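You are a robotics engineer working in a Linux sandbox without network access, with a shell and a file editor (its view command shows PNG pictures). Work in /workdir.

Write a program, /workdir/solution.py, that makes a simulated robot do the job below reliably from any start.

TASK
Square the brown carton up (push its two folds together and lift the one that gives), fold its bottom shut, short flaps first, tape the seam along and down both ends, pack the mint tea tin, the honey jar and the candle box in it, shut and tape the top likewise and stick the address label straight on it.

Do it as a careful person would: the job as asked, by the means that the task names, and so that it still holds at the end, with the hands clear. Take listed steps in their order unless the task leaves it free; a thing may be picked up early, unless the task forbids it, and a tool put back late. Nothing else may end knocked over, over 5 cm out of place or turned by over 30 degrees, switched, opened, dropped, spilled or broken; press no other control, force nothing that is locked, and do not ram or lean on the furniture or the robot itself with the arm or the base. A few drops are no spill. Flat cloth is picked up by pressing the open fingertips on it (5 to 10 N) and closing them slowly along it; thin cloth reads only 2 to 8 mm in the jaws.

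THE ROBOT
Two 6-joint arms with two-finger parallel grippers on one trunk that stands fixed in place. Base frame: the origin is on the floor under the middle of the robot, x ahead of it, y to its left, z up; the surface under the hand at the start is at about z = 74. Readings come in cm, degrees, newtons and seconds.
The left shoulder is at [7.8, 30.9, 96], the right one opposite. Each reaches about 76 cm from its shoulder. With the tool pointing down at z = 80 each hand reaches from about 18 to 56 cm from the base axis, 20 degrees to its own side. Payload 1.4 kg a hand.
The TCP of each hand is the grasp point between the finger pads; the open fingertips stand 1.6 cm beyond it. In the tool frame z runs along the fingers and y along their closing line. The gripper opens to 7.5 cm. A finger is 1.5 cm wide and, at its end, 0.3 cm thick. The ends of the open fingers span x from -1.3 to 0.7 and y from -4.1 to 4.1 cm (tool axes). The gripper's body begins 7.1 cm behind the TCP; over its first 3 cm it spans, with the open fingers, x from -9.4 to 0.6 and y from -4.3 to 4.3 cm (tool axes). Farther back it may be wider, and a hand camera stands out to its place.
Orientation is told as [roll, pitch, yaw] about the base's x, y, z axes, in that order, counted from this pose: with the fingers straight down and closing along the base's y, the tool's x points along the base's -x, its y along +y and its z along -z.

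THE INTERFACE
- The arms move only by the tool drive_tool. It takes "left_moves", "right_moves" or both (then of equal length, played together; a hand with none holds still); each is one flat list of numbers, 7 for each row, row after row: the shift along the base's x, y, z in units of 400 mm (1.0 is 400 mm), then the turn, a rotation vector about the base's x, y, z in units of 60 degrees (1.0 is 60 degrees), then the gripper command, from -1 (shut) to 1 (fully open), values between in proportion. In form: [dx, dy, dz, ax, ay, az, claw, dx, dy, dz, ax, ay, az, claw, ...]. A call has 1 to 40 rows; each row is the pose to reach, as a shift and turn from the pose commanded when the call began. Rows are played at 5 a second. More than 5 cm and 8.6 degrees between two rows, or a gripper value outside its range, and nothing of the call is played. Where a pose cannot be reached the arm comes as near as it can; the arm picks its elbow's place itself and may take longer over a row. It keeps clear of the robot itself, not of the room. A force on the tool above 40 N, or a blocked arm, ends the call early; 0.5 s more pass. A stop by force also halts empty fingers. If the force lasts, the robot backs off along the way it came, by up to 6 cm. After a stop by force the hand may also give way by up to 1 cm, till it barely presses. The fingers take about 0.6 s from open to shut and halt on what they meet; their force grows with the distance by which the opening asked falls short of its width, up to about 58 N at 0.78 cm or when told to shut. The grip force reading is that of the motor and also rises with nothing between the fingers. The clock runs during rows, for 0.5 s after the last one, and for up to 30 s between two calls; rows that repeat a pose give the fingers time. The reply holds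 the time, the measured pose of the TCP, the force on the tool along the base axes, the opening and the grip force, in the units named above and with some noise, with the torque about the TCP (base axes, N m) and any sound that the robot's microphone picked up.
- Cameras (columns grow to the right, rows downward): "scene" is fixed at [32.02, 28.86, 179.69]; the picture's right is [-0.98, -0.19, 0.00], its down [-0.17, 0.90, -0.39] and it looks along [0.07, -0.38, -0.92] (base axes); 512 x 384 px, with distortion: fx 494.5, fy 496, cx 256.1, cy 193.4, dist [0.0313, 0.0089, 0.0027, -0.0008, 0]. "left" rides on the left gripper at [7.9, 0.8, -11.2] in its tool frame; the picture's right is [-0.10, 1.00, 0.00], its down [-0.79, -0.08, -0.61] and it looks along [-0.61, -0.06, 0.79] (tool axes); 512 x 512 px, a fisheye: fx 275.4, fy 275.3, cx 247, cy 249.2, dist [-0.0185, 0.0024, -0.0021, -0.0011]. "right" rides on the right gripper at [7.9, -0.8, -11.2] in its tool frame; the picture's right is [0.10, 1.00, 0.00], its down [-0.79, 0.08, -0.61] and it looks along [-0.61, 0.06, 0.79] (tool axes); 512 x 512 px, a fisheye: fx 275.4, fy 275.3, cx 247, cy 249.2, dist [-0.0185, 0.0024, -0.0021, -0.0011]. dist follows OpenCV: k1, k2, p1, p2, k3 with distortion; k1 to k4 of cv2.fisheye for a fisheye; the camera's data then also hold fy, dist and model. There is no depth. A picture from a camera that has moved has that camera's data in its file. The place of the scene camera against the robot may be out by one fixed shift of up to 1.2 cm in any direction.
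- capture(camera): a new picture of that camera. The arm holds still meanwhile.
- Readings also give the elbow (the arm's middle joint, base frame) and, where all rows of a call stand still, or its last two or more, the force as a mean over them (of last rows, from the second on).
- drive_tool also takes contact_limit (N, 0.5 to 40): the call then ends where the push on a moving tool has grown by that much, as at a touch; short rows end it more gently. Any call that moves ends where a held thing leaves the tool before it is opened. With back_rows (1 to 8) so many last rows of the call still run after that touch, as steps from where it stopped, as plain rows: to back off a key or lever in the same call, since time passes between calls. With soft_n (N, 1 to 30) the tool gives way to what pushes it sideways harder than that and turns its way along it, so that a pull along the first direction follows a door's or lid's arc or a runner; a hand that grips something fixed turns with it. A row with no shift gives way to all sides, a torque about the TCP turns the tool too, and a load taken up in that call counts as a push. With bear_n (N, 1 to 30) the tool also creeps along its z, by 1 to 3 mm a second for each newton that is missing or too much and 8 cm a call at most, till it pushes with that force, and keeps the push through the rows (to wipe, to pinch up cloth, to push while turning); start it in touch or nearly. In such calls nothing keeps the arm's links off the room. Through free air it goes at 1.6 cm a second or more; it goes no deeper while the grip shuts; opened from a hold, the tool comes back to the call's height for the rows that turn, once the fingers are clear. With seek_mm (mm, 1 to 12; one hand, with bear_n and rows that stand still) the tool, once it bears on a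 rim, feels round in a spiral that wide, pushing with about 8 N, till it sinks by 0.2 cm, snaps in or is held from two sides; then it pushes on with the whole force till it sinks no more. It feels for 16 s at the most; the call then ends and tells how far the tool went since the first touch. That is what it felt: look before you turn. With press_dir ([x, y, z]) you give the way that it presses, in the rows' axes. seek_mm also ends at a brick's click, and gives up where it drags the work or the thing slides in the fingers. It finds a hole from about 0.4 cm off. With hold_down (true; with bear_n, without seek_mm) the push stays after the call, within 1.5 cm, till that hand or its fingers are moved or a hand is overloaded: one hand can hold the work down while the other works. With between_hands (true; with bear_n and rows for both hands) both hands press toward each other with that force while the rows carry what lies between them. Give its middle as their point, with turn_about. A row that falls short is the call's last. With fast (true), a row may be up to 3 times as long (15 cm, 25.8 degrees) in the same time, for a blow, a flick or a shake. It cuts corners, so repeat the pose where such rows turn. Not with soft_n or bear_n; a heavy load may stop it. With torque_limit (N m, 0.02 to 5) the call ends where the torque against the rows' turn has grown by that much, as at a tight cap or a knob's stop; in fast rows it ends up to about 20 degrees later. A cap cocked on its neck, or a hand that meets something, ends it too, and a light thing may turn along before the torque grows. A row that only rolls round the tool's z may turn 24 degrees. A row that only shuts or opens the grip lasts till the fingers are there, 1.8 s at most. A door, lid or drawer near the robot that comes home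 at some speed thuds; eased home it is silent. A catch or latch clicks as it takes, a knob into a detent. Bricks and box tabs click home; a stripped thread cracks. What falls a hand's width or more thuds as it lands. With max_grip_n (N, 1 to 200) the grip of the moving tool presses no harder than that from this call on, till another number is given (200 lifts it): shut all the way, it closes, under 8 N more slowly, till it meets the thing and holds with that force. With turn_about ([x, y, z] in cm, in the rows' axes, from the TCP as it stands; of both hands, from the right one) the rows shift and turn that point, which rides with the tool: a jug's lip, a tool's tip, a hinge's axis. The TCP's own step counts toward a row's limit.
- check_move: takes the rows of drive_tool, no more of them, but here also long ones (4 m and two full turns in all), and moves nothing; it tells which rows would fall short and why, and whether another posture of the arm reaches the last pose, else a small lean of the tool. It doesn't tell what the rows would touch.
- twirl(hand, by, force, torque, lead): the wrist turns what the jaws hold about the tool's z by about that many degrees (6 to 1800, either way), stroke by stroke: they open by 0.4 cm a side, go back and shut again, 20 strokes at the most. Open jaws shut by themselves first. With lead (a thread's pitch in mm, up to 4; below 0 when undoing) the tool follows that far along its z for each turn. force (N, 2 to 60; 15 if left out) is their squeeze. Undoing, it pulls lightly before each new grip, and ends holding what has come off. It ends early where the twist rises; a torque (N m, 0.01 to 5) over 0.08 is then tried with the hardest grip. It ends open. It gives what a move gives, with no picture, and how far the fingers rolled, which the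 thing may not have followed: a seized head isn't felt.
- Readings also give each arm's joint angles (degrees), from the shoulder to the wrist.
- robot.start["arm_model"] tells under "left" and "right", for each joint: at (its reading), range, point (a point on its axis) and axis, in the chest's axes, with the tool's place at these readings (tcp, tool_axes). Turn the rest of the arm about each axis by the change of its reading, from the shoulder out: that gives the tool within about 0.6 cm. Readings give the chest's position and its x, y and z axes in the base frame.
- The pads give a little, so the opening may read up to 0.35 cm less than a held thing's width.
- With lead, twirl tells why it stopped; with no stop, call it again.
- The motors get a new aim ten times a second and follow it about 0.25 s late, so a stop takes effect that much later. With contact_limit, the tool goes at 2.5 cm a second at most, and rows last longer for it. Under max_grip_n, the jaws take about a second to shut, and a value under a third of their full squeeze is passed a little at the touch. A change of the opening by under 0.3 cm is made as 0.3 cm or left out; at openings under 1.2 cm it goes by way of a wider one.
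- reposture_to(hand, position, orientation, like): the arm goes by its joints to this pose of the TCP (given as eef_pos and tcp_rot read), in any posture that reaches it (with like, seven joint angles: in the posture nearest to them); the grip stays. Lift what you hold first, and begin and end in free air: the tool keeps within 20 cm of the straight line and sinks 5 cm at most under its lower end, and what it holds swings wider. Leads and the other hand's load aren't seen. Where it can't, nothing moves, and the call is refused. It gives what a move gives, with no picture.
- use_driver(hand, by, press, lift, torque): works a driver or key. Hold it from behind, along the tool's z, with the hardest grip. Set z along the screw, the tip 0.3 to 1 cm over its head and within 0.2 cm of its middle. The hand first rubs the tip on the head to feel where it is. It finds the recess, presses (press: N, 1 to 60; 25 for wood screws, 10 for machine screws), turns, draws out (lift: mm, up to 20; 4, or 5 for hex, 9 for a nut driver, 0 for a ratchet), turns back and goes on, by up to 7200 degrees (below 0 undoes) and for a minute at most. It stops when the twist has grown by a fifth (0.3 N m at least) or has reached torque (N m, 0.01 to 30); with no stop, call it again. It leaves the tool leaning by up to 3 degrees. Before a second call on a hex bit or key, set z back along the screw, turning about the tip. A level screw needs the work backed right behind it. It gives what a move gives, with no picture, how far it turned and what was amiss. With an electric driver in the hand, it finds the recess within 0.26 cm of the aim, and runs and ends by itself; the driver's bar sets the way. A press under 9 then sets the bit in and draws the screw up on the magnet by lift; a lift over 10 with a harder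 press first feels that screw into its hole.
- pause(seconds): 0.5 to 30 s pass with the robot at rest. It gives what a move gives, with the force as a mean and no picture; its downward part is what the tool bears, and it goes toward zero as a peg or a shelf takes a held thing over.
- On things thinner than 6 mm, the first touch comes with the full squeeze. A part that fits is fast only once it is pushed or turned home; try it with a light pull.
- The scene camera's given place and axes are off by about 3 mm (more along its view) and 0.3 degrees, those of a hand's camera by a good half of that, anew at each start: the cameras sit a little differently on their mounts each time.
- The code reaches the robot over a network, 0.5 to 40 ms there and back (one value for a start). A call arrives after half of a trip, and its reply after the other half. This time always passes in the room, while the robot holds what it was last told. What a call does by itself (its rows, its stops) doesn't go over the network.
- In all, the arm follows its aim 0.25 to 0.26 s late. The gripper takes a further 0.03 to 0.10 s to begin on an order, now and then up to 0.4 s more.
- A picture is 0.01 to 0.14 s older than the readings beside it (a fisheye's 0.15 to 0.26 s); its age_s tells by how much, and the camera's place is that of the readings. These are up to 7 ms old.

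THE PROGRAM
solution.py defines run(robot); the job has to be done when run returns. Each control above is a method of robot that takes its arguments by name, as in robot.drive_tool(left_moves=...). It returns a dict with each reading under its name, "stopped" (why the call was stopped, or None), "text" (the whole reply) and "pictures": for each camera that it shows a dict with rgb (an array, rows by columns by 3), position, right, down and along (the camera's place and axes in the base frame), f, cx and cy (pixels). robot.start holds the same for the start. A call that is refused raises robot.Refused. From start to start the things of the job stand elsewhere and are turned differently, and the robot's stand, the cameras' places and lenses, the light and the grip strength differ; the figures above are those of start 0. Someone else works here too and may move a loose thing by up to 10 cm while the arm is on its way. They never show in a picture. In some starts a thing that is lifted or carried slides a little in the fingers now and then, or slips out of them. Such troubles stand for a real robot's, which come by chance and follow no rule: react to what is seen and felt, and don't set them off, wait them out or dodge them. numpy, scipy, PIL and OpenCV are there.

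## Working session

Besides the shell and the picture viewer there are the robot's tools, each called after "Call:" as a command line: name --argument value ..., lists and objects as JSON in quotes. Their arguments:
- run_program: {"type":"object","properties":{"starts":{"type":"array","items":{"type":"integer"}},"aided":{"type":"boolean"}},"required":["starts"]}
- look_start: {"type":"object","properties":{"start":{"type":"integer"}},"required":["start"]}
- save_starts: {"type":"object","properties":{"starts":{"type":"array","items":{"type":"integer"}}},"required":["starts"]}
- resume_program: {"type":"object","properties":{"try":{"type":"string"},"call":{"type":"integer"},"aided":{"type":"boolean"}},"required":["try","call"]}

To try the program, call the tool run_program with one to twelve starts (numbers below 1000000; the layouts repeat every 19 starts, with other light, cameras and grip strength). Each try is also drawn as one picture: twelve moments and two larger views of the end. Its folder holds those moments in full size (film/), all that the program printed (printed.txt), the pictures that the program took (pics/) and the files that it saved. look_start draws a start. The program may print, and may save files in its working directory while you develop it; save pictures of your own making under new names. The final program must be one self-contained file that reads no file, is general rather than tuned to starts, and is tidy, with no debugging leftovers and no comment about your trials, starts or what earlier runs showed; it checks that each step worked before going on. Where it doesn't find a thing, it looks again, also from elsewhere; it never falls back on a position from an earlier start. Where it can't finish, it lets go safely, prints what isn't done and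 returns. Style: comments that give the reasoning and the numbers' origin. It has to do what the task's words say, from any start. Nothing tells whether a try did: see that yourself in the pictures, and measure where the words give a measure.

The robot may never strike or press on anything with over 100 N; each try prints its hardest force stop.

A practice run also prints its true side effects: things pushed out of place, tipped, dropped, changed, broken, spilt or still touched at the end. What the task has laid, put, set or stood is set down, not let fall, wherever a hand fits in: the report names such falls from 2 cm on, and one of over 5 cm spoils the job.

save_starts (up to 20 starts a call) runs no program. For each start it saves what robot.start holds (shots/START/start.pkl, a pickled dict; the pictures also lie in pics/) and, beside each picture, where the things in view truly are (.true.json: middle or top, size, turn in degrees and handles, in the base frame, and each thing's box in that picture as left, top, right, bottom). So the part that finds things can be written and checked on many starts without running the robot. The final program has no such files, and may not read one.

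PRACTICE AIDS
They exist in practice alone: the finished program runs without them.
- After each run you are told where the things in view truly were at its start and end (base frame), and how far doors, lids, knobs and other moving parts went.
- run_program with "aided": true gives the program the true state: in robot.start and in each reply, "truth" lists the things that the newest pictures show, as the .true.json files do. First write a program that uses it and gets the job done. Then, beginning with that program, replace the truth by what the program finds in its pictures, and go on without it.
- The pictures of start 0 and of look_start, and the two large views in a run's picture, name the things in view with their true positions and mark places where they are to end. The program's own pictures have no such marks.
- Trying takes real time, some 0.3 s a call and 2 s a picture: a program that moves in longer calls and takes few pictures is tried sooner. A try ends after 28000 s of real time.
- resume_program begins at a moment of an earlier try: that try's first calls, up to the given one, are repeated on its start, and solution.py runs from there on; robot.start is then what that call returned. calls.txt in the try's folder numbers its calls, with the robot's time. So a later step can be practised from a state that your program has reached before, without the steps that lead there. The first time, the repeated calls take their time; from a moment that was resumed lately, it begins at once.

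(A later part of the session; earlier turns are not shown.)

```bash
cd /workdir; cat p/j_flaps.py; cat p/g_bench.py
```

```text
# ---------------------------------------------------------------- the flaps

def rest_angle(held):
    """Where a flap comes to rest after it has been held at this angle for some seconds, as measured."""
    return 0.62 * held - 3.5 * np.sign(held)


def push_flaps(bench, jobs, push, radius=6.0, avoid=None):
    """Pushes flaps round their hinges with the fingertips. jobs: {arm: (flap, angle, offset along its hinge)}.

    avoid: {arm: more boxes to keep clear of at the end}. The fingers stay there; returns their ways back.
    """
    rig, carton = bench.rig, bench.carton
    way = {arm: np.sign(to - getattr(carton, name)) for arm, (name, to, _) in jobs.items()}

    def angle(arm, share):
        name, to, _ = jobs[arm]
        return np.interp(share, (0, 1), (getattr(carton, name) - 18 * way[arm], to))

    def moved(arm, share):
        return max(0, (angle(arm, share) - getattr(carton, jobs[arm][0])) * way[arm])

    def state(share):
        return replace(carton, **{name: getattr(carton, name) + moved(arm, share) * way[arm] for arm, (name, _, _) in jobs.items()})

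    def point(arm, share):
        name, _, offset = jobs[arm]
        hinge, out, fold = carton.flap(name, angle(arm, share))
        return hinge + out * radius - fold * 0.4 * way[arm] + unit(carton.wall(name)[1]) * offset

    def force(arm, share):
        return carton.flap(jobs[arm][0], angle(arm, share))[2] * way[arm] * push * min(1, moved(arm, share) / 15)

    def space_at(arm, share):
        return bench.space('carton').plus(work=state(share).boxes() + (avoid or {}).get(arm, []) * (share == 1))

    span = max(abs(angle(arm, 1) - angle(arm, 0)) for arm in jobs)
    keys = np.linspace(0, 1, 2 + int(span / 40)).tolist()
    poses = plan_tips(rig, {arm: lambda share, arm=arm: point(arm, share) for arm in jobs}, keys, space_at)
    for arm in jobs:
        travel(rig, arm, backed(poses[arm](0), 2.5), bench.space(), gap=0)
        rig.settle(arm)
    shares = np.linspace(0, 1, int(span / 5))
    rig.follow({arm: [(*poses[arm](share), force(arm, share)) for share in shares] for arm in jobs}, steer=list(jobs))
    bench.note(state(1))
    ways_back = {}
    for arm, (name, to, _) in jobs.items():
        free = np.interp(rest_angle(to) * way[arm] - 15, (angle(arm, 0) * way[arm], to * way[arm]), (0, 1))
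        ways_back[arm] = [poses[arm](share) for share in np.linspace(1, free, 8)] + [backed(poses[arm](free), 3)]
    return ways_back


def let_flaps_go(bench, ways_back, names):
    """Waits until the creases have set, and takes the fingers back as the flaps spring after them."""
    bench.rig.robot.pause(seconds=8)
    for arm in ways_back:
        arm.trim = np.zeros(6)
    bench.rig.follow(ways_back)
    bench.note(replace(bench.carton, **{name: rest_angle(getattr(bench.carton, name)) for name in names}))


def inspect(bench, names, *arms):
    """Looks at the carton and measures the angles of these flaps."""
    carton = bench.look(bench.carton, *arms, aim=True, least=0.25, skew=3)
    angles = {name: flap_angle(bench.views, carton, name, -75, 125) for name in names}
    print('  FLAPS', *[f'{k} {a:.0f} ({s:.2f})' for k, (a, s) in angles.items()], '| true', flaps_text())  # DEV
    return bench.note(replace(carton, **{name: angle for name, (angle, score) in angles.items() if score > 0.25}))


def bend_pair(bench, names, angle, push):
    """Both hands push opposite flaps at once, so that the light carton stays where it is."""
    arms = (bench.left, bench.right) if names == SHORT else (bench.right, bench.left)
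    let_flaps_go(bench, push_flaps(bench, {arm: (name, angle, 0) for arm, name in zip(arms, names)}, push), names)


def fold_bottom(bench):
    """The short flaps are bent far into the carton, so that they stay level and the long ones can pass over them."""
    bend_pair(bench, SHORT, 156, 3.5)
    inspect(bench, SHORT + LONG, *bench.rig.arms)
    bend_pair(bench, LONG, 89, 5)
    inspect(bench, LONG, *bench.rig.arms)


def spread_flaps(bench):
    """Bends the flaps outward, to make room for the hand."""
    bend_pair(bench, LONG, -60, 5)
    bend_pair(bench, SHORT, -60, 3)
    inspect(bench, SHORT + LONG, *bench.rig.arms)


def fold_top(bench):
    """The goods keep the left flap from being bent far enough to stay, so it is held until a long flap covers it."""
    rig, left, right = bench.rig, bench.left, bench.right
    covering = [replace(bench.carton, near=angle).boxes()[6] for angle in (50, 70, 90)]
    back = push_flaps(bench, {left: ('left', 100, 3), right: ('right', 156, 2)}, 3.5, avoid={left: covering})
    rig.move(left, (*left.goal, -6 * Z))
    let_flaps_go(bench, {right: back[right]}, ['right'])
    back = push_flaps(bench, {right: ('near', 88, 3)}, 4)
    left.trim = np.zeros(6)
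    rig.move(left, backed(left.goal, 5))
    bench.note(replace(bench.carton, left=90))
    back.update(push_flaps(bench, {left: ('far', 88, -3)}, 4))
    let_flaps_go(bench, back, LONG)
    inspect(bench, LONG, *rig.arms)
# ---------------------------------------------------------------- the bench: what is known about the table

class Bench:
    """The robot with what it has seen of the table."""

    def __init__(self, rig):
        self.rig, self.left, self.right = rig, rig.left, rig.right
        self.things = {}         # by name, all that stands on the table
        self.views = []          # the latest look
        self.bare = None         # for each square cm, the distance to the table's edge or to something unknown

    @property
    def carton(self):
        return self.things['carton']

    def note(self, thing):
        self.things[thing.name] = thing
        return thing

    def others(self, *names):
        return [thing for name, thing in self.things.items() if name not in names]

    def space(self, *without):
        return Space(BODY + [TABLE_TOP] + boxes_of(self.others(*without)))

    def bare_at(self, points):
        x, y = np.clip(np.round(points[..., :2] - (10, -90)).astype(int), 0, (69, 139)).T
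        return self.bare[x, y].T

    def view(self, arm, target, space, way=None, distance=36.0):
        """A hand camera's picture of the target, if possible from this direction."""
        rig = self.rig
        space = space.beside(rig.other(arm))
        blockers = link_boxes(-arm.side, rig.other(arm).q, 0) + BODY

        def poses(x):
            sight = rz(x[:, 0]) @ ry(90 + x[:, 1])
            # The fingers cover the picture's lower half; what lies 12 degrees off the tool's axis is in the clear.
            R = sight @ rz(x[:, 2]) @ ry(12)
            eye = target - sight[..., 2] * x[:, 3:]
            return eye - R @ (EYE * (1, arm.side, 1)), R, eye

        def cost(x):
            p, R, eye = poses(x)
            q = arm.solve(p, R)[0]
            wish = ((x[:, 3] - distance) / 6) ** 2 + (norm(q - arm.aim) / 120) ** 2
            wish += 12 * (1 - unit(eye - target) @ (Z if way is None else unit(way)))
            line = target + np.linspace(0.2, 1, 6)[:, None, None] * (eye - target)
            return posture_cost(arm, p, R, arm.grip, space, wish + 5 * (box_distance(line, blockers).min(0) < 4), room=4, keep=120)

        x, least = search(cost, (-180, 25, -180, 0.7 * distance), (180, 90, 180, 1.4 * distance), 2500, 3)
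        if least > 200:
            raise Trouble(f'the {arm.name} camera cannot be brought to bear')
        p, R, _ = poses(x[None])
        travel(rig, arm, (p[0], R[0]), space, hold=3)
        return rig.capture(arm.name)

    def look(self, model, *arms, aim=False, least=0.35, **more):
        """Finds a thing that should be where the model has it, but may have been moved by a hand's breadth.

        The first pictures are taken from where the arms stand, unless aim is set. more: other fields to fit.
        """
        for way in (Z + 0.5 * Y, Z - 0.5 * X, Z + 0.5 * X):
            space = self.space(model.name).plus(model.boxes())
            cameras = [self.view(arm, model.at(), space, way * (1, arm.side, 1)) if aim else self.rig.capture(arm.name) for arm in arms]
            self.views = [View(camera, self.rig) for camera in cameras + [self.rig.capture('scene')]]
            (found, score), (moved, better) = [locate(self.views, model, far, turn, self.others(model.name), **more)
                                               for far, turn in ((0, 8), (12, 30))]
            if better > score + 0.05:
                found, score = moved, better
            report(self, model, found, score)  # DEV
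            if score > least:
                return self.note(found)
            aim = True
        raise Trouble(f'the {model.name} is not to be seen')

    def approach(self, name, poses, gap, **more):
        """Brings the hands to poses(thing), {arm: pose}, and sees from there where the thing is now."""
        for _ in range(4):
            thing = self.things[name]
            planned = poses(thing)
            for arm, pose in planned.items():
                travel(self.rig, arm, pose, self.space(), gap, hold=3)
            seen = self.look(thing, *planned, **more)
            there = all(norm(arm.goal[0] - pose[0]) < 0.1 for arm, pose in planned.items())
            if there and norm(seen.at() - thing.at()) < 1.5 and abs(seen.yaw - thing.yaw) < 9:
                return seen
        raise Trouble(f'the {name} does not stay where it is')

    def best_place(self, thing, wish, give, room, extra=lambda places: 0):
        """The thing at the place (x, y, yaw) that comes nearest to the wish and leaves it room.

        give: by how much each may miss the wish at a cost of 1. room: balls, in the thing's frame and with their height
        above the table, that have to be free; those on the table also have to lie on its bare top.
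        """
        boxes = BODY + boxes_of(self.others(thing.name))

        def cost(places):
            points = point_of(*places.T[:2], TABLE)[:, None] + room[:, :3] @ rz(-places[:, 2])
            lack = np.maximum(room[:, 3] - box_distance(points, boxes), 0).max(1)
            off = np.maximum(1 - self.bare_at(points[:, room[:, 2] == 0]) / 2, 0).mean(1)
            return norm((places - wish) / give) ** 2 + 9 * lack ** 2 + 40 * off + extra(places)

        (x, y, yaw), least = search(cost, vec(*wish) - 4 * vec(*give), vec(*wish) + 4 * vec(*give), 1500, 4)
        print('  place', thing.name, fmt((x, y, yaw)), 'cost %.1f' % least)  # DEV
        return replace(thing, x=x, y=y, yaw=yaw)

    def survey_pictures(self):
        """Pictures from above of each arm's side of the table."""
        cameras = []
        for arm, targets in ((self.left, ((36, 16), (42, -8))), (self.right, ((40, -26), (38, -54)))):
            cameras += [self.view(arm, vec(*target, TABLE + 3), UNSEEN, distance=42) for target in targets]
            park(self.rig, arm, UNSEEN)
        return cameras

    def find_all(self, cameras):
        """Finds everything, in the parts of the table that the arms can work in. The last four cameras look from above."""
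        rig, views = self.rig, [View(camera, self.rig) for camera in cameras]

        def find(model, where, far, turn, least=0.3, **more):
            guess = replace(model, **dict(zip(('x', 'y', 'yaw'), where)))
            region = guess.at() + grid([-1, 0, 1], [-1, 0, 1], [0]) * far * 0.7
            # Each part of the region is searched in the views that show it best.
            quality = np.array([view.sees(region, []) * unit(view.camera.p - region)[:, 2] / norm(view.camera.p - region) for view in views])
            found = locate([views[i] for i in np.unique(np.argsort(-quality, 0)[:2])], guess, far, turn, self.others(model.name), **more)[0]
            found, score = locate(views, found, 0, min(turn, 10), self.others(model.name), **more)
            if score < least:
                raise Trouble(f'the {model.name} is not to be seen')
            return self.note(found)

        # Matching pictures with one another leaves the height of the whole open by a centimetre or two; the label settles it.
        label = find(LABEL, (50, 14, 0), 24, 50, z=2)
        drop = Z * (label.z - TABLE)
        rig.scene_shift, rig.left.shift, rig.right.shift = rig.scene_shift - drop, rig.left.shift - drop, rig.right.shift - drop
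        for camera in cameras:
            camera.place(rig)
        self.note(replace(label, z=TABLE))
        find(LEAFLET, (60, -17, 0), 20, 20)
        find(GUN, (40, -54, 0), 22, 50)
        find(Carton(0, 0, 0, 3.5, lying=True), (38, -24, -95), 20, 40, least=0.2)
        candles, tin = find(CANDLES, (36, 16, 0), 26, 90), find(TIN, (36, 16, 0), 26, 45)
        middle, row = (candles.at() + tin.at()) / 2, candles.at() - tin.at()
        jar = find(JAR, (*middle[:2], 0), 12, 0, least=0.25)
        # The tray's rim hardly shows against the table, but the goods stand in a row along its middle.
        find(TRAY, (jar.x, jar.y, math.degrees(math.atan2(row[1], row[0]))), 0, 5, least=0)
        self.map_table(views)

    def map_table(self, views):
        """Bare table is what looks like wood from some side, or lies under a known thing."""
        cells = grid(range(10, 80), range(-90, 50), [TABLE]).reshape(70, 140, 3)
        wood = np.sort([view.tint_match(cells, 0)[0] for view in views], 0)[-2] > 0.55
        known = box_distance(cells + Z, boxes_of(self.others('carton'))) < 2.5
        bare = cv2.morphologyEx(np.uint8((wood | known) & (cells[..., 0] > 16)), cv2.MORPH_CLOSE, np.ones((3, 3)))
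        self.bare = cv2.distanceTransform(np.pad(bare, 1), cv2.DIST_L2, 3)[1:-1, 1:-1]
```

```bash
cd /workdir; cat p/e_things.py; cat p/c_plan.py
```

```text
# ---------------------------------------------------------------- what the things look like

# Colours as brightness, log(red/green) and log(green/blue), each against the table's, as the pictures show them.
TINTS = {'red': (-0.35, 0.72, -0.13), 'crimson': (-0.35, 0.58, -0.33), 'orange': (-0.2, 0.2, 0.48), 'gold': (0.05, -0.08, 0.33),
         'green': (-0.85, -0.5, 0), 'white': (0.45, -0.21, -0.28), 'black': (-0.5, -0.22, -0.31), 'wood': (0, 0, 0)}
TINT_SPREAD = vec(0.45, 0.14, 0.18)


def rectangle(u, v, z, length, width, step=2.5):
    """Points along a level rectangle and its direction there, as an array of (point, direction)."""
    corners = vec(u, v, z) + vec((-1, -1, 0), (1, -1, 0), (1, 1, 0), (-1, 1, 0)) * vec(length, width, 0) / 2
    marks = []
    for a, b in zip(corners, np.roll(corners, -1, 0)):
        count = max(1, round(norm(b - a) / step))
        marks += [(a + (b - a) * t, unit(b - a)) for t in (np.arange(count) + 0.5) / count]
    return np.array(marks)


def ring(u, v, z, radius, count=14):
    turns = rz(np.arange(count) * 360 / count)
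    return np.stack([vec(u, v, z) + turns[..., 0] * radius, turns[..., 1]], 1)


def posts(length, width, *heights):
    return np.array([(point, Z) for point in grid([-length / 2, length / 2], [-width / 2, width / 2], heights)])


def point_of(x, y, z):
    return np.stack(np.broadcast_arrays(x, y, z), -1)


@dataclass
class Thing:
    """A rigid thing, in its own frame: u along it, v across it and the height above the table.

    Its place may be given by arrays, for as many places at once.
    """
    name: str
    solids: list       # boxes that fill it
    marks: list        # its sharp edges, as (point, direction)
    spots: dict        # colour: points that show this colour from most sides
    x: float = 0
    y: float = 0
    yaw: float = 0
    z: float = TABLE

    @property
    def R(self):
        return rz(self.yaw)

    def at(self, u=0.0, v=0.0, z=0.0):
        return point_of(self.x, self.y, self.z) + self.R @ vec(u, v, z)

    def placed(self, points):
        return self.at()[..., None, :] + points @ np.swapaxes(self.R, -1, -2)

    def boxes(self):
        return [(self.at(*centre), self.R @ R, half) for centre, R, half in self.solids]

    def edges(self, pick=slice(None)):
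        marks = np.vstack(self.marks)[pick]
        return self.placed(marks[:, 0]), marks[:, 1] @ np.swapaxes(self.R, -1, -2)


# All sizes are measured in the pictures. The goods stand on the tray's floor, 0.6 cm above the table.
TIN = Thing('mint tea tin', [box((0, 0, 4), (5, 5, 6.8))],
            [rectangle(0, 0, 7.35, 4.9, 4.9, 1.3), rectangle(0, 0, 6.2, 5, 5), rectangle(0, 0, 0.6, 4.8, 4.8), posts(4.8, 4.8, 2, 3.5, 5)],
            {'green': grid([-1.9, 1.9], [-1.9, 1.9], [1.3, 5.3]), 'gold': grid([-1.5, 1.5], [-1.5, 1.5], [7.3])})
JAR = Thing('honey jar', [box((0, 0, 3.8), (4.5, 4.5, 6.4), rz(turn)) for turn in (0, 45)],
            [ring(0, 0, 7, 2.35), ring(0, 0, 5.8, 2.45), ring(0, 0, 0.6, 2.45)],
            {'gold': ring(0, 0, 7, 1.7, 8)[:, 0], 'orange': ring(0, 0, 5, 2.3, 6)[:, 0]})
CANDLES = Thing('candle box', [box((0, 0, 3.1), (9, 4.6, 5))],
                [rectangle(0, 0, 5.6, 9, 4.6, 1.5), rectangle(0, 0, 0.6, 9, 4.6), posts(9, 4.6, 1.8, 3.1, 4.4)],
                {'crimson': grid([-3.7, -1.2, 1.2, 3.7], [-1.6, 1.6], [1.5, 5])})
TRAY = Thing('tray', [box((0, 0, 0.7), (22, 14, 1.4))], [rectangle(0, 0, 0.8, 21.3, 13.4, 1.5)], {})
# The label lies on its feeder and stands 2.4 cm out over its near end.
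LABEL = Thing('label', [box((2.6, 0, 3.7), (11.8, 12, 7.4)), box((0, 0, 7.3), (11.4, 7.6, 0.3))], [rectangle(0, 0, 7.5, 11.4, 7.6, 1)],
              {'white': grid([-5.2, -1.5, 2, 5.2], [-3.3, 3.3], [7.5]), 'black': grid([0, 3.5, 7.2], [-4.9, 4.9], [4, 7.3])})
# The tape gun lies on its side: handle, roll and roller.
GUN = Thing('tape gun', [box((-9.1, -1.65, 2.9), (12.4, 2.4, 3.2)), box((11, -3.2, 2.9), (8.5, 4, 5.6), rz(-35))]
            + [box((3.65, 1.05, 2.9), (10, 4.3, 5), rz(turn)) for turn in (0, 45, 90, 135)],
            [rectangle(-9.1, -1.65, 4.25, 12.2, 2, 1.5), rectangle(-9.1, -1.65, 1.5, 12.2, 2, 1.5), ring(3.65, 1.05, 5.4, 5.3, 20),
             ring(3.65, 1.05, 5.4, 3.7), ring(3.65, 1.05, 0.6, 5.3), ring(13.9, -4.8, 5.7, 1.05, 8)],
            {'red': np.vstack([grid([-14, -11, -8, -5], [-1.65], [2.2, 3.8]), ring(3.65, 1.05, 5.4, 2.3, 4)[:, 0]]),
             'orange': ring(3.65, 1.05, 5, 4.6, 8)[:, 0]})
# The leaflet leans back on its stand; its place is the middle of its foot.
LEAFLET = Thing('leaflet', [box(ry(30.6) @ Z * 15.2, (1, 42, 30.6), ry(30.6))], [rectangle(-15.4, 0, 0, 30, 41.9) @ ry(120.6).T], {})

# The carton between the middle planes of its board.
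LENGTH, WIDTH, HEIGHT, FLAP, BOARD = 22.05, 15.3, 9.6, 7.6, 0.35
SHORT, LONG = ('left', 'right'), ('near', 'far')
# Points on its panels' edges: the panel, how far along each of its two sides, and which side the edge runs along.
# The hinges are left to the walls, and the corners to the long walls.
CARTON_MARKS = np.array([(panel, s, t, 1) for panel in range(12) for t in (1, -1)[:1 + (panel < 4)]
                         for s in np.linspace(-0.85, 0.85, 5 if panel % 4 < 2 else 7)]
                        + [(panel, s, t, 2) for panel in range(2, 12) for s in (1, -1) for t in (-0.6, 0, 0.6)])


@dataclass
class Carton:
    """u runs to its right end, v to its far wall and w to the end that is up. Lying, that end faces the robot.

    Its place and angles may be given by arrays, for as many cartons at once.
    """
    x: float
    y: float
    yaw: float
    skew: float = 90       # the angle between its walls, 3.5 when flat
    left: float = 0        # the flaps at the end that is up: 0 in line with their walls and 90 shut
    right: float = 0
    near: float = 0
    far: float = 0
    under: float = 0       # all flaps at the other end
    lying: bool = False
    name = 'carton'
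    spots = {}

    @property
    def R(self):
        return rz(self.yaw) @ rx(90 * self.lying)

    def at(self, u=0.0, v=0.0, w=0.0):
        z = 0.2 + WIDTH / 2 * sin(self.skew) if self.lying else HEIGHT / 2 + max(0.2, FLAP * cos(self.under))
        return point_of(self.x, self.y, TABLE + z) + self.R @ vec(u, v, w)

    def wall(self, name):
        """The middle of a wall, half its length as a vector, and its inward normal."""
        R = self.R
        along, across = R[..., 0] * LENGTH / 2, apply(R, rz(self.skew)[..., 0]) * WIDTH / 2
        side = -1 if name in ('left', 'near') else 1
        if name in SHORT:
            return self.at() + side * along, across, side * unit(np.cross(R[..., 2], across))
        return self.at() + side * across, along, -side * R[..., 1]

    def flap(self, name, angle, end=1):
        """The middle of a flap's hinge, the flap's direction from there, and the direction in which it folds."""
        middle, _, inward = self.wall(name)
        up, angle = end * self.R[..., 2], np.asarray(angle)[..., None]
        # The short flaps fold in under the long ones, so their hinges lie a board's thickness lower.
        return middle + up * (HEIGHT / 2 - 0.4 * (name in SHORT)), up * cos(angle) + inward * sin(angle), inward * cos(angle) - up * sin(angle)

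    def panels(self):
        """The walls, the upper flaps and the other flaps, each as its middle and half of each of its sides."""
        walls, flaps = [], {1: [], -1: []}
        for name in SHORT + LONG:
            middle, along, _ = self.wall(name)
            walls += [middle, along, self.R[..., 2] * (HEIGHT / 2 - 0.4 * (name in SHORT))]
            for end, angle in ((1, getattr(self, name)), (-1, self.under)):
                hinge, out, _ = self.flap(name, angle, end)
                flaps[end] += [hinge + out * FLAP / 2, along - unit(along) * 0.2, out * FLAP / 2]
        vectors = np.stack(np.broadcast_arrays(*walls, *flaps[1], *flaps[-1]), -2)
        return vectors.reshape(*vectors.shape[:-2], 12, 3, 3)

    def boxes(self):
        return [(middle, np.column_stack([unit(a), unit(b), unit(np.cross(a, b))]), vec(norm(a), norm(b), BOARD / 2))
                for middle, a, b in self.panels()]

    def edges(self, pick=slice(None)):
        panel, s, t, way = CARTON_MARKS[pick].T
        panels, panel = self.panels(), panel.astype(int)
        points = panels[..., panel, 0, :] + s[:, None] * panels[..., panel, 1, :] + t[:, None] * panels[..., panel, 2, :]
        return points, unit(panels)[..., panel, way.astype(int), :]


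def boxes_of(things):
    return [solid for thing in things for solid in thing.boxes()]
# ---------------------------------------------------------------- clearance and paths

# The robot's own platform, mast and head, measured in its pictures, and the table.
PLATFORM = box((0, 0, 84), (31.6, 90, 8.4))
BODY = [PLATFORM, box((-4.6, 0, 115), (7, 7, 60)), box((-3, 0, 146), (20, 26, 16))]
TABLE_TOP = box((60, 0, TABLE - 5), (90, 200, 10))
EYE = vec(7.9, 0.8, -11.2)             # the left hand's camera in its tool frame; the right one's is mirrored

# Tool rotations to choose from: every 10 degrees of lean, and every 15 degrees about the fingers.
ROTATIONS = np.array([rz(way) @ ry(-lean) @ rz(roll - way) @ DOWN for lean in range(0, 100, 10)
                      for way in np.arange(0, 360, 360 / max(1, round(30 * sin(lean)))) for roll in range(0, 360, 15)])


def hand_balls(side, gap):
    """Balls (x, y, z, radius) that outline the hand in the tool frame.

    A finger is a wedge: from its end it thickens by 21 degrees on the outside and widens by 55 degrees toward -x.
    """
    rows, half = [], gap / 2
    for back in (0, 1, 2, 3.2, 4.5, 5.9):
        thick, wide = 0.3 + 0.39 * back, 1.1 + 1.45 * back
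        rows += [(x, y, 1.6 - back, 0) for x in np.linspace(0.3, 0.3 - wide, 2 + int(back / 2)) for y in (-half - thick, half + thick)]
        r, cores = (0.9 * thick, [0]) if gap < 1 else (thick / 2, [-half - thick / 2, half + thick / 2])
        rows += [(x, y, 1.6 - back, r) for x in np.linspace(0.3 - r, 0.3 - wide + 1.8 * r, 3) for y in cores if back]
    rails = ((-5.3, max(3.6, half + 1.9)), (-7.5, 3.5))
    rows += [(x, y, z, 0.8) for x in np.linspace(-8.7, -0.3, 5) for z, wide in rails for y in np.linspace(-wide, wide, 5)]
    rows += [(-4.4, 0, z, 3.0) for z in (-10, -12.5, -15, -17.5)]
    rows += [(8.6, 0.8 * side, -12.1, 1.9), (5.2, 0.5 * side, -12, 1.1), (2, 0.3 * side, -11.6, 1.1)]
    return np.array(rows)


def forearm_start(joints, axes):
    """The forearm is cranked: it starts beside the elbow."""
    d = joints[3] - joints[2]
    return joints[3] - (d * cos(ELBOW_BEND) + np.cross(axes[1], d) * sin(ELBOW_BEND)) * cos(ELBOW_BEND)


def arm_balls(side, q, hand):
    """Centres, for each row of q, and radii of the hand's balls and of 12 more along the arm, the upper arm's last."""
    p, R, joints, axes = chain(side, q)
    crank = forearm_start(joints, axes)
    links = [joints[4] + (joints[3] - joints[4]) * t for t in (0.4, 1)]
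    links += [joints[3] + (crank - joints[3]) * t for t in (0.17, 0.34, 0.5, 0.67, 0.84)]
    links += [joints[2] + (joints[1] - joints[2]) * t for t in (0.2, 0.4, 0.6)] + [joints[2], crank]
    centres = np.concatenate([p[:, None] + hand[:, :3] @ R.transpose(0, 2, 1), np.stack(links, 1)], 1)
    return centres, np.r_[hand[:, 3], [4.2] * 10, 6, 6]


def link_boxes(side, q, gap, shift=0):
    p, R, joints, axes = chain(side, q)
    crank = forearm_start(joints, axes)
    hand = (((-1.5, 0, 0.1), (4, gap + 2, 3)), ((-3.5, 0, -3), (8, gap + 5, 3)), ((-4.5, 0, -6.4), (10, max(10, gap + 5.7), 4)),
            ((-4.4, 0, -14), (6, 6, 12)), ((6.5, 0.8 * side, -11.7), (8, 4.5, 4.5)))
    boxes = [box(p + R @ vec(*centre), size, R) for centre, size in hand]
    boxes += [bar(joints[3], joints[4], 6.5), bar(crank, joints[3], 7), bar(joints[1], joints[2], 7.5),
              box((joints[2] + crank) / 2, (10, 10, 15), frame(crank - joints[2], axes[1]))]
    return [(centre + shift, axes, half) for centre, axes, half in boxes]


@dataclass
class Space:
    """What an arm has to keep clear of."""
    things: list
    work: list = ()        # what the fingertips are to touch: the nearer to them, the less room is asked for
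    guarded: list = ()     # the other arm as the robot believes it to stand, which its own guard goes by

    def plus(self, things=(), work=()):
        return Space([*self.things, *things], [*self.work, *work], self.guarded)

    def beside(self, arm, q=None, gap=None):
        """The same with this arm standing in it."""
        q, gap = arm.aim if q is None else q, arm.grip if gap is None else gap
        p, R = arm.pose_at(q)
        held = [box(p + R @ ball[:3], [1.8 * ball[3]] * 3, R) for ball in arm.held]
        return Space([*self.things, *link_boxes(arm.side, arm.true(q), gap, arm.shift), *held], self.work,
                     [*self.guarded, *link_boxes(arm.side, q, gap)])


def clearance(arm, q, gap, space):
    """The least distance between the arm and the things in space, for each row of q."""
    q, bare = np.atleast_2d(q), hand_balls(arm.side, gap)
    hand = np.vstack([bare, arm.held])
    centres, radii = arm_balls(arm.side, arm.true(q), hand)
    centres += arm.shift
    room = box_distance(centres, space.things) - radii
    if len(space.work):
        far = np.r_[norm(np.c_[hand[:, 0], abs(hand[:, 1]) - gap / 2, hand[:, 2]] - TIP), [30] * 12]
        near = box_distance(centres, space.work) - radii + 0.3 * (far < 3)
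        room = np.minimum(room, np.where(far < 1.5, 9, near * np.maximum(1, 10 / np.maximum(far, 1))))
    centres, radii = arm_balls(arm.side, q, bare)
    guard = (box_distance(centres, space.guarded) - radii).min(1) - 1
    platform = (box_distance(centres[:, :-5], [PLATFORM]) - radii[:-5]).min(1) - 0.5
    return np.minimum(room.min(1), np.minimum(guard, platform))


def strain(margin, room=2.0):
    """Cost of a posture: nothing with 12 degrees to the joints' limits and 2 cm of room."""
    return np.where(margin < 1, 999, np.maximum(2 - margin / 6, 0) ** 2 + 9 * np.maximum(2 - room, 0) ** 2)


def posture_cost(arm, p, R, gap, space, wish=0, room=2.0, keep=300):
    """The cost of each pose, on top of wish. Clearance is dear, so all but the most promising are ruled out."""
    q, margin = arm.solve(p, R)
    cost = strain(margin) + wish
    best = np.argsort(cost)[:keep]
    total = cost + 999
    total[best] = cost[best] + 9 * np.maximum(room - clearance(arm, q[best], gap, space), 0) ** 2
    if len(q) == 1: print('      m %.0f c %.1f' % (margin[0], clearance(arm, q, gap, space)[0]), end='')  # DEV
    return total


def best_pose(arm, points, rotations, gap, space, wish=0, above=3.0):
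    """Of these poses of the fingertips, the one that fits best, also on the way down to it."""
    p, R = tip_at(points, rotations)
    wish = wish + strain(arm.solve(p + above * Z, R)[1])
    cost = posture_cost(arm, p + above * Z, R, gap, space, posture_cost(arm, p, R, gap, space, wish, keep=2000))
    k = cost.argmin()
    print('  hand pose', arm.name, R[k, :, 2] * 10, '%.0f' % cost[k])  # DEV
    if cost[k] > 500:
        raise Trouble(f'the {arm.name} arm cannot reach {p[k].round()}')
    return p[k], R[k]


def thread(arm, stages, gap=0, stiff=1.0, keep=400):
    """Picks one pose of each stage (positions, rotations, costs, space) so that all fit and the joints move little.

    Returns the poses and their total cost.
    """
    layers = []
    for positions, rotations, costs, space in stages:
        positions = np.broadcast_to(positions, (len(rotations), 3))
        q, margin = arm.solve(positions, rotations)
        costs = costs + 0 * margin
        ok = np.flatnonzero(margin >= 1)
        if not len(ok):
            raise Trouble(f'the {arm.name} arm cannot reach {positions[0].round()}')
        # Clearance is dear, so it is reckoned for a random share of the candidates when there are very many.
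        ok = ok[np.argsort(strain(margin[ok]) + costs[ok] + np.random.default_rng(0).uniform(0, 2, len(ok)))[:4 * keep]]
        cost = strain(margin[ok], clearance(arm, q[ok], gap, space)) + costs[ok]
        best = np.argsort(cost)[:keep]
        ok, cost, back = ok[best], cost[best], None
        if layers:
            q0, cost0 = layers[-1][2:4]
            ways = cost0 + stiff * (dot(q[ok], q[ok])[:, None] + dot(q0, q0) - 2 * q[ok] @ q0.T) / 900
            back, cost = ways.argmin(1), cost + ways.min(1)
        layers.append((positions[ok], rotations[ok], q[ok], cost, back))
    k = layers[-1][3].argmin()
    total, poses = layers[-1][3][k], []
    for positions, rotations, _, _, back in layers[::-1]:
        poses.append((positions[k], rotations[k]))
        k = None if back is None else back[k]
    return poses[::-1], total


def blend(keys, rotations):
    """A function that interpolates the rotations given at these values of its argument."""
    if len(keys) == 1:
        return lambda key: rotations[0]
    order = np.argsort(keys)
    slerp = Slerp(vec(*keys)[order], Rotation.from_matrix(np.array(rotations)[order]))
    return lambda key: slerp(np.clip(key, min(keys), max(keys))).as_matrix()


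def plan_tips(rig, paths, keys, space_at, choices=None, gap=0, stiff=3.0):
    """Chooses how the hands stand while their fingertips follow {arm: function of a key}.

    choices: {arm: function of a key that gives the rotations to choose from}. Returns {arm: function from a key to a pose}.
    """
    chosen = {}
    for arm in list(paths) * len(paths):      # two hands take turns, each making way for the other
        other, stages = rig.other(arm), []
        for i, key in enumerate(keys):
            point, space = paths[arm](key), space_at(arm, key)
            if other in chosen:
                space = space.beside(other, other.solve(*chosen[other][i])[0], gap)
            elif other in paths:
                way = unit(unit((paths[other](key) - point) * (1, 1, 0)) + 0.7 * other.side * Y)
                space = space.plus([box((paths[other](key) + point) / 2 + 19 * way, (40, 60, 60), frame(Z, way))])
            else:
                space = space.beside(other)
            rotations = choices[arm](key) if choices else ROTATIONS
            stages.append((point - rotations @ TIP, rotations, 0, space))
        chosen[arm], cost = thread(arm, stages, gap, stiff)
        print('  tips', arm.name, 'cost %.0f' % cost, [np.round(R[:, 2], 2).tolist() for _, R in (chosen[arm][0], chosen[arm][-1])])  # DEV

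    def poses(arm):
        rotation = blend(keys, [R for _, R in chosen[arm]])
        return lambda key: tip_at(paths[arm](key), rotation(key))

    return {arm: poses(arm) for arm in paths}


def backed(pose, by):
    """The pose drawn back along the fingers."""
    return pose[0] - pose[1][..., 2] * by, pose[1]


def raised(pose, by):
    return pose[0] + Z * by, pose[1]


def joint_line(side, q0, q1, step, turn):
    """Postures on the straight line in joint space, no farther apart than this at the tool."""
    p, R = forward(side, q0 + np.linspace(0, 1, 9)[:, None] * (q1 - q0))
    longest = max(norm(np.diff(p, axis=0)).max() / step, norm(rotvec(R[1:] @ R[:-1].transpose(0, 2, 1))).max() / turn)
    count = max(1, math.ceil(8 * longest))
    return q0 + np.arange(1, count + 1)[:, None] / count * (q1 - q0)


def find_path(arm, q0, q1, gap, space, upright=None, room=2.0):
    """Postures to pass on the way to q1, found by growing a tree of free lines from each end until they meet.

    upright: a direction in the tool frame that is to stay within 40 degrees of up.
    """
    ends = np.array([q0, q1])
    end_room, end_places = clearance(arm, ends, gap, space), forward(arm.side, ends)[0]

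    def advance(a, b):
        """The postures on the line from a to b as far as it is free, and whether that is all of it."""
        q = joint_line(arm.side, a, b, 1.5, 4)
        # Where an end lies close to something, the room asked for grows with the distance from that end.
        needed = np.minimum((end_room - 0.25 + 0.15 * norm(forward(arm.side, q)[0][:, None] - end_places)).min(1), room)
        level = np.full(len(q), True) if upright is None else (arm.pose_at(q)[1] @ upright)[:, 2] > cos(40)
        for i in range(0, len(q), 12):
            free = level[i:i + 12] & (clearance(arm, q[i:i + 12], gap, space) >= needed[i:i + 12])
            if not free.all():
                return q[:i + free.argmin()], False
        return q, True

    def grow(tree, q):
        """A tree is a list of paths from its end. Extends the path that comes nearest to q."""
        path = min(tree, key=lambda path: norm((path[-1] - q) * (2, 2, 2, 1, 1, 0.5)))
        line, there = advance(path[-1], q)
        if there or len(line) > 1:
            tree.append(path + [line[-1 if there else -2]])
        return there

    rng, trees = np.random.default_rng(1), ([[q0]], [[q1]])
    met = grow(trees[0], q1)
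    trees[1].append([q1, q1])
    for i in range(1200):
        if met:
            break
        own, other = trees[i % 2], trees[1 - i % 2]
        p, R = arm.pose_at(own[rng.integers(len(own))][-1])
        spread = rng.uniform(0.5, 4)
        via, margin = arm.solve(p + spread * (rng.normal(0, 2, 3) + Z * rng.uniform(0, 4) - R[:, 2] * rng.uniform(0, 3)),
                                turned(rng.normal(0, 7 * spread, 3)) @ R)
        count = len(own)
        if margin > 2 and abs(via[4] - 90) < 80:
            grow(own, via)
        met = len(own) > count and grow(other, own[-1][-1])
    if not met:
        raise Trouble(f'no free way for the {arm.name} arm')
    rest, path = trees[0][-1][1:] + trees[1][-1][-2::-1], [q0]
    while rest:
        k = next((k for k in range(len(rest) - 1, 0, -1) if advance(path[-1], rest[k])[1]), 0)
        path, rest = path + [rest[k]], rest[k + 1:]
    return path[1:]


def travel(rig, arm, pose, space, gap=None, upright=None, hold=1):
    """Takes an arm through free air to a pose."""
    q, margin = arm.solve(*pose)
    if margin < -1:
        raise Trouble(f'the {arm.name} arm cannot reach {pose[0].round()}')
    gap = arm.grip if gap is None else gap
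    path = find_path(arm, arm.aim, q, max(gap, arm.gap), space.beside(rig.other(arm)), upright)
    postures = np.vstack([joint_line(arm.side, a, b, 3.5, 7) for a, b in zip([arm.aim] + path, path)] + [q] * hold)
    arm.grip, arm.trim = gap, np.zeros(6)
    rig.play({arm: [(posture, NO_FORCE) for posture in postures]})


def park(rig, arm, space):
    """Takes an arm out to its own side, high over the table and out of the other's way."""
    travel(rig, arm, arm.pose_at(vec(-35, -10, 98, 72, 90, 0)), space, gap=0)
```

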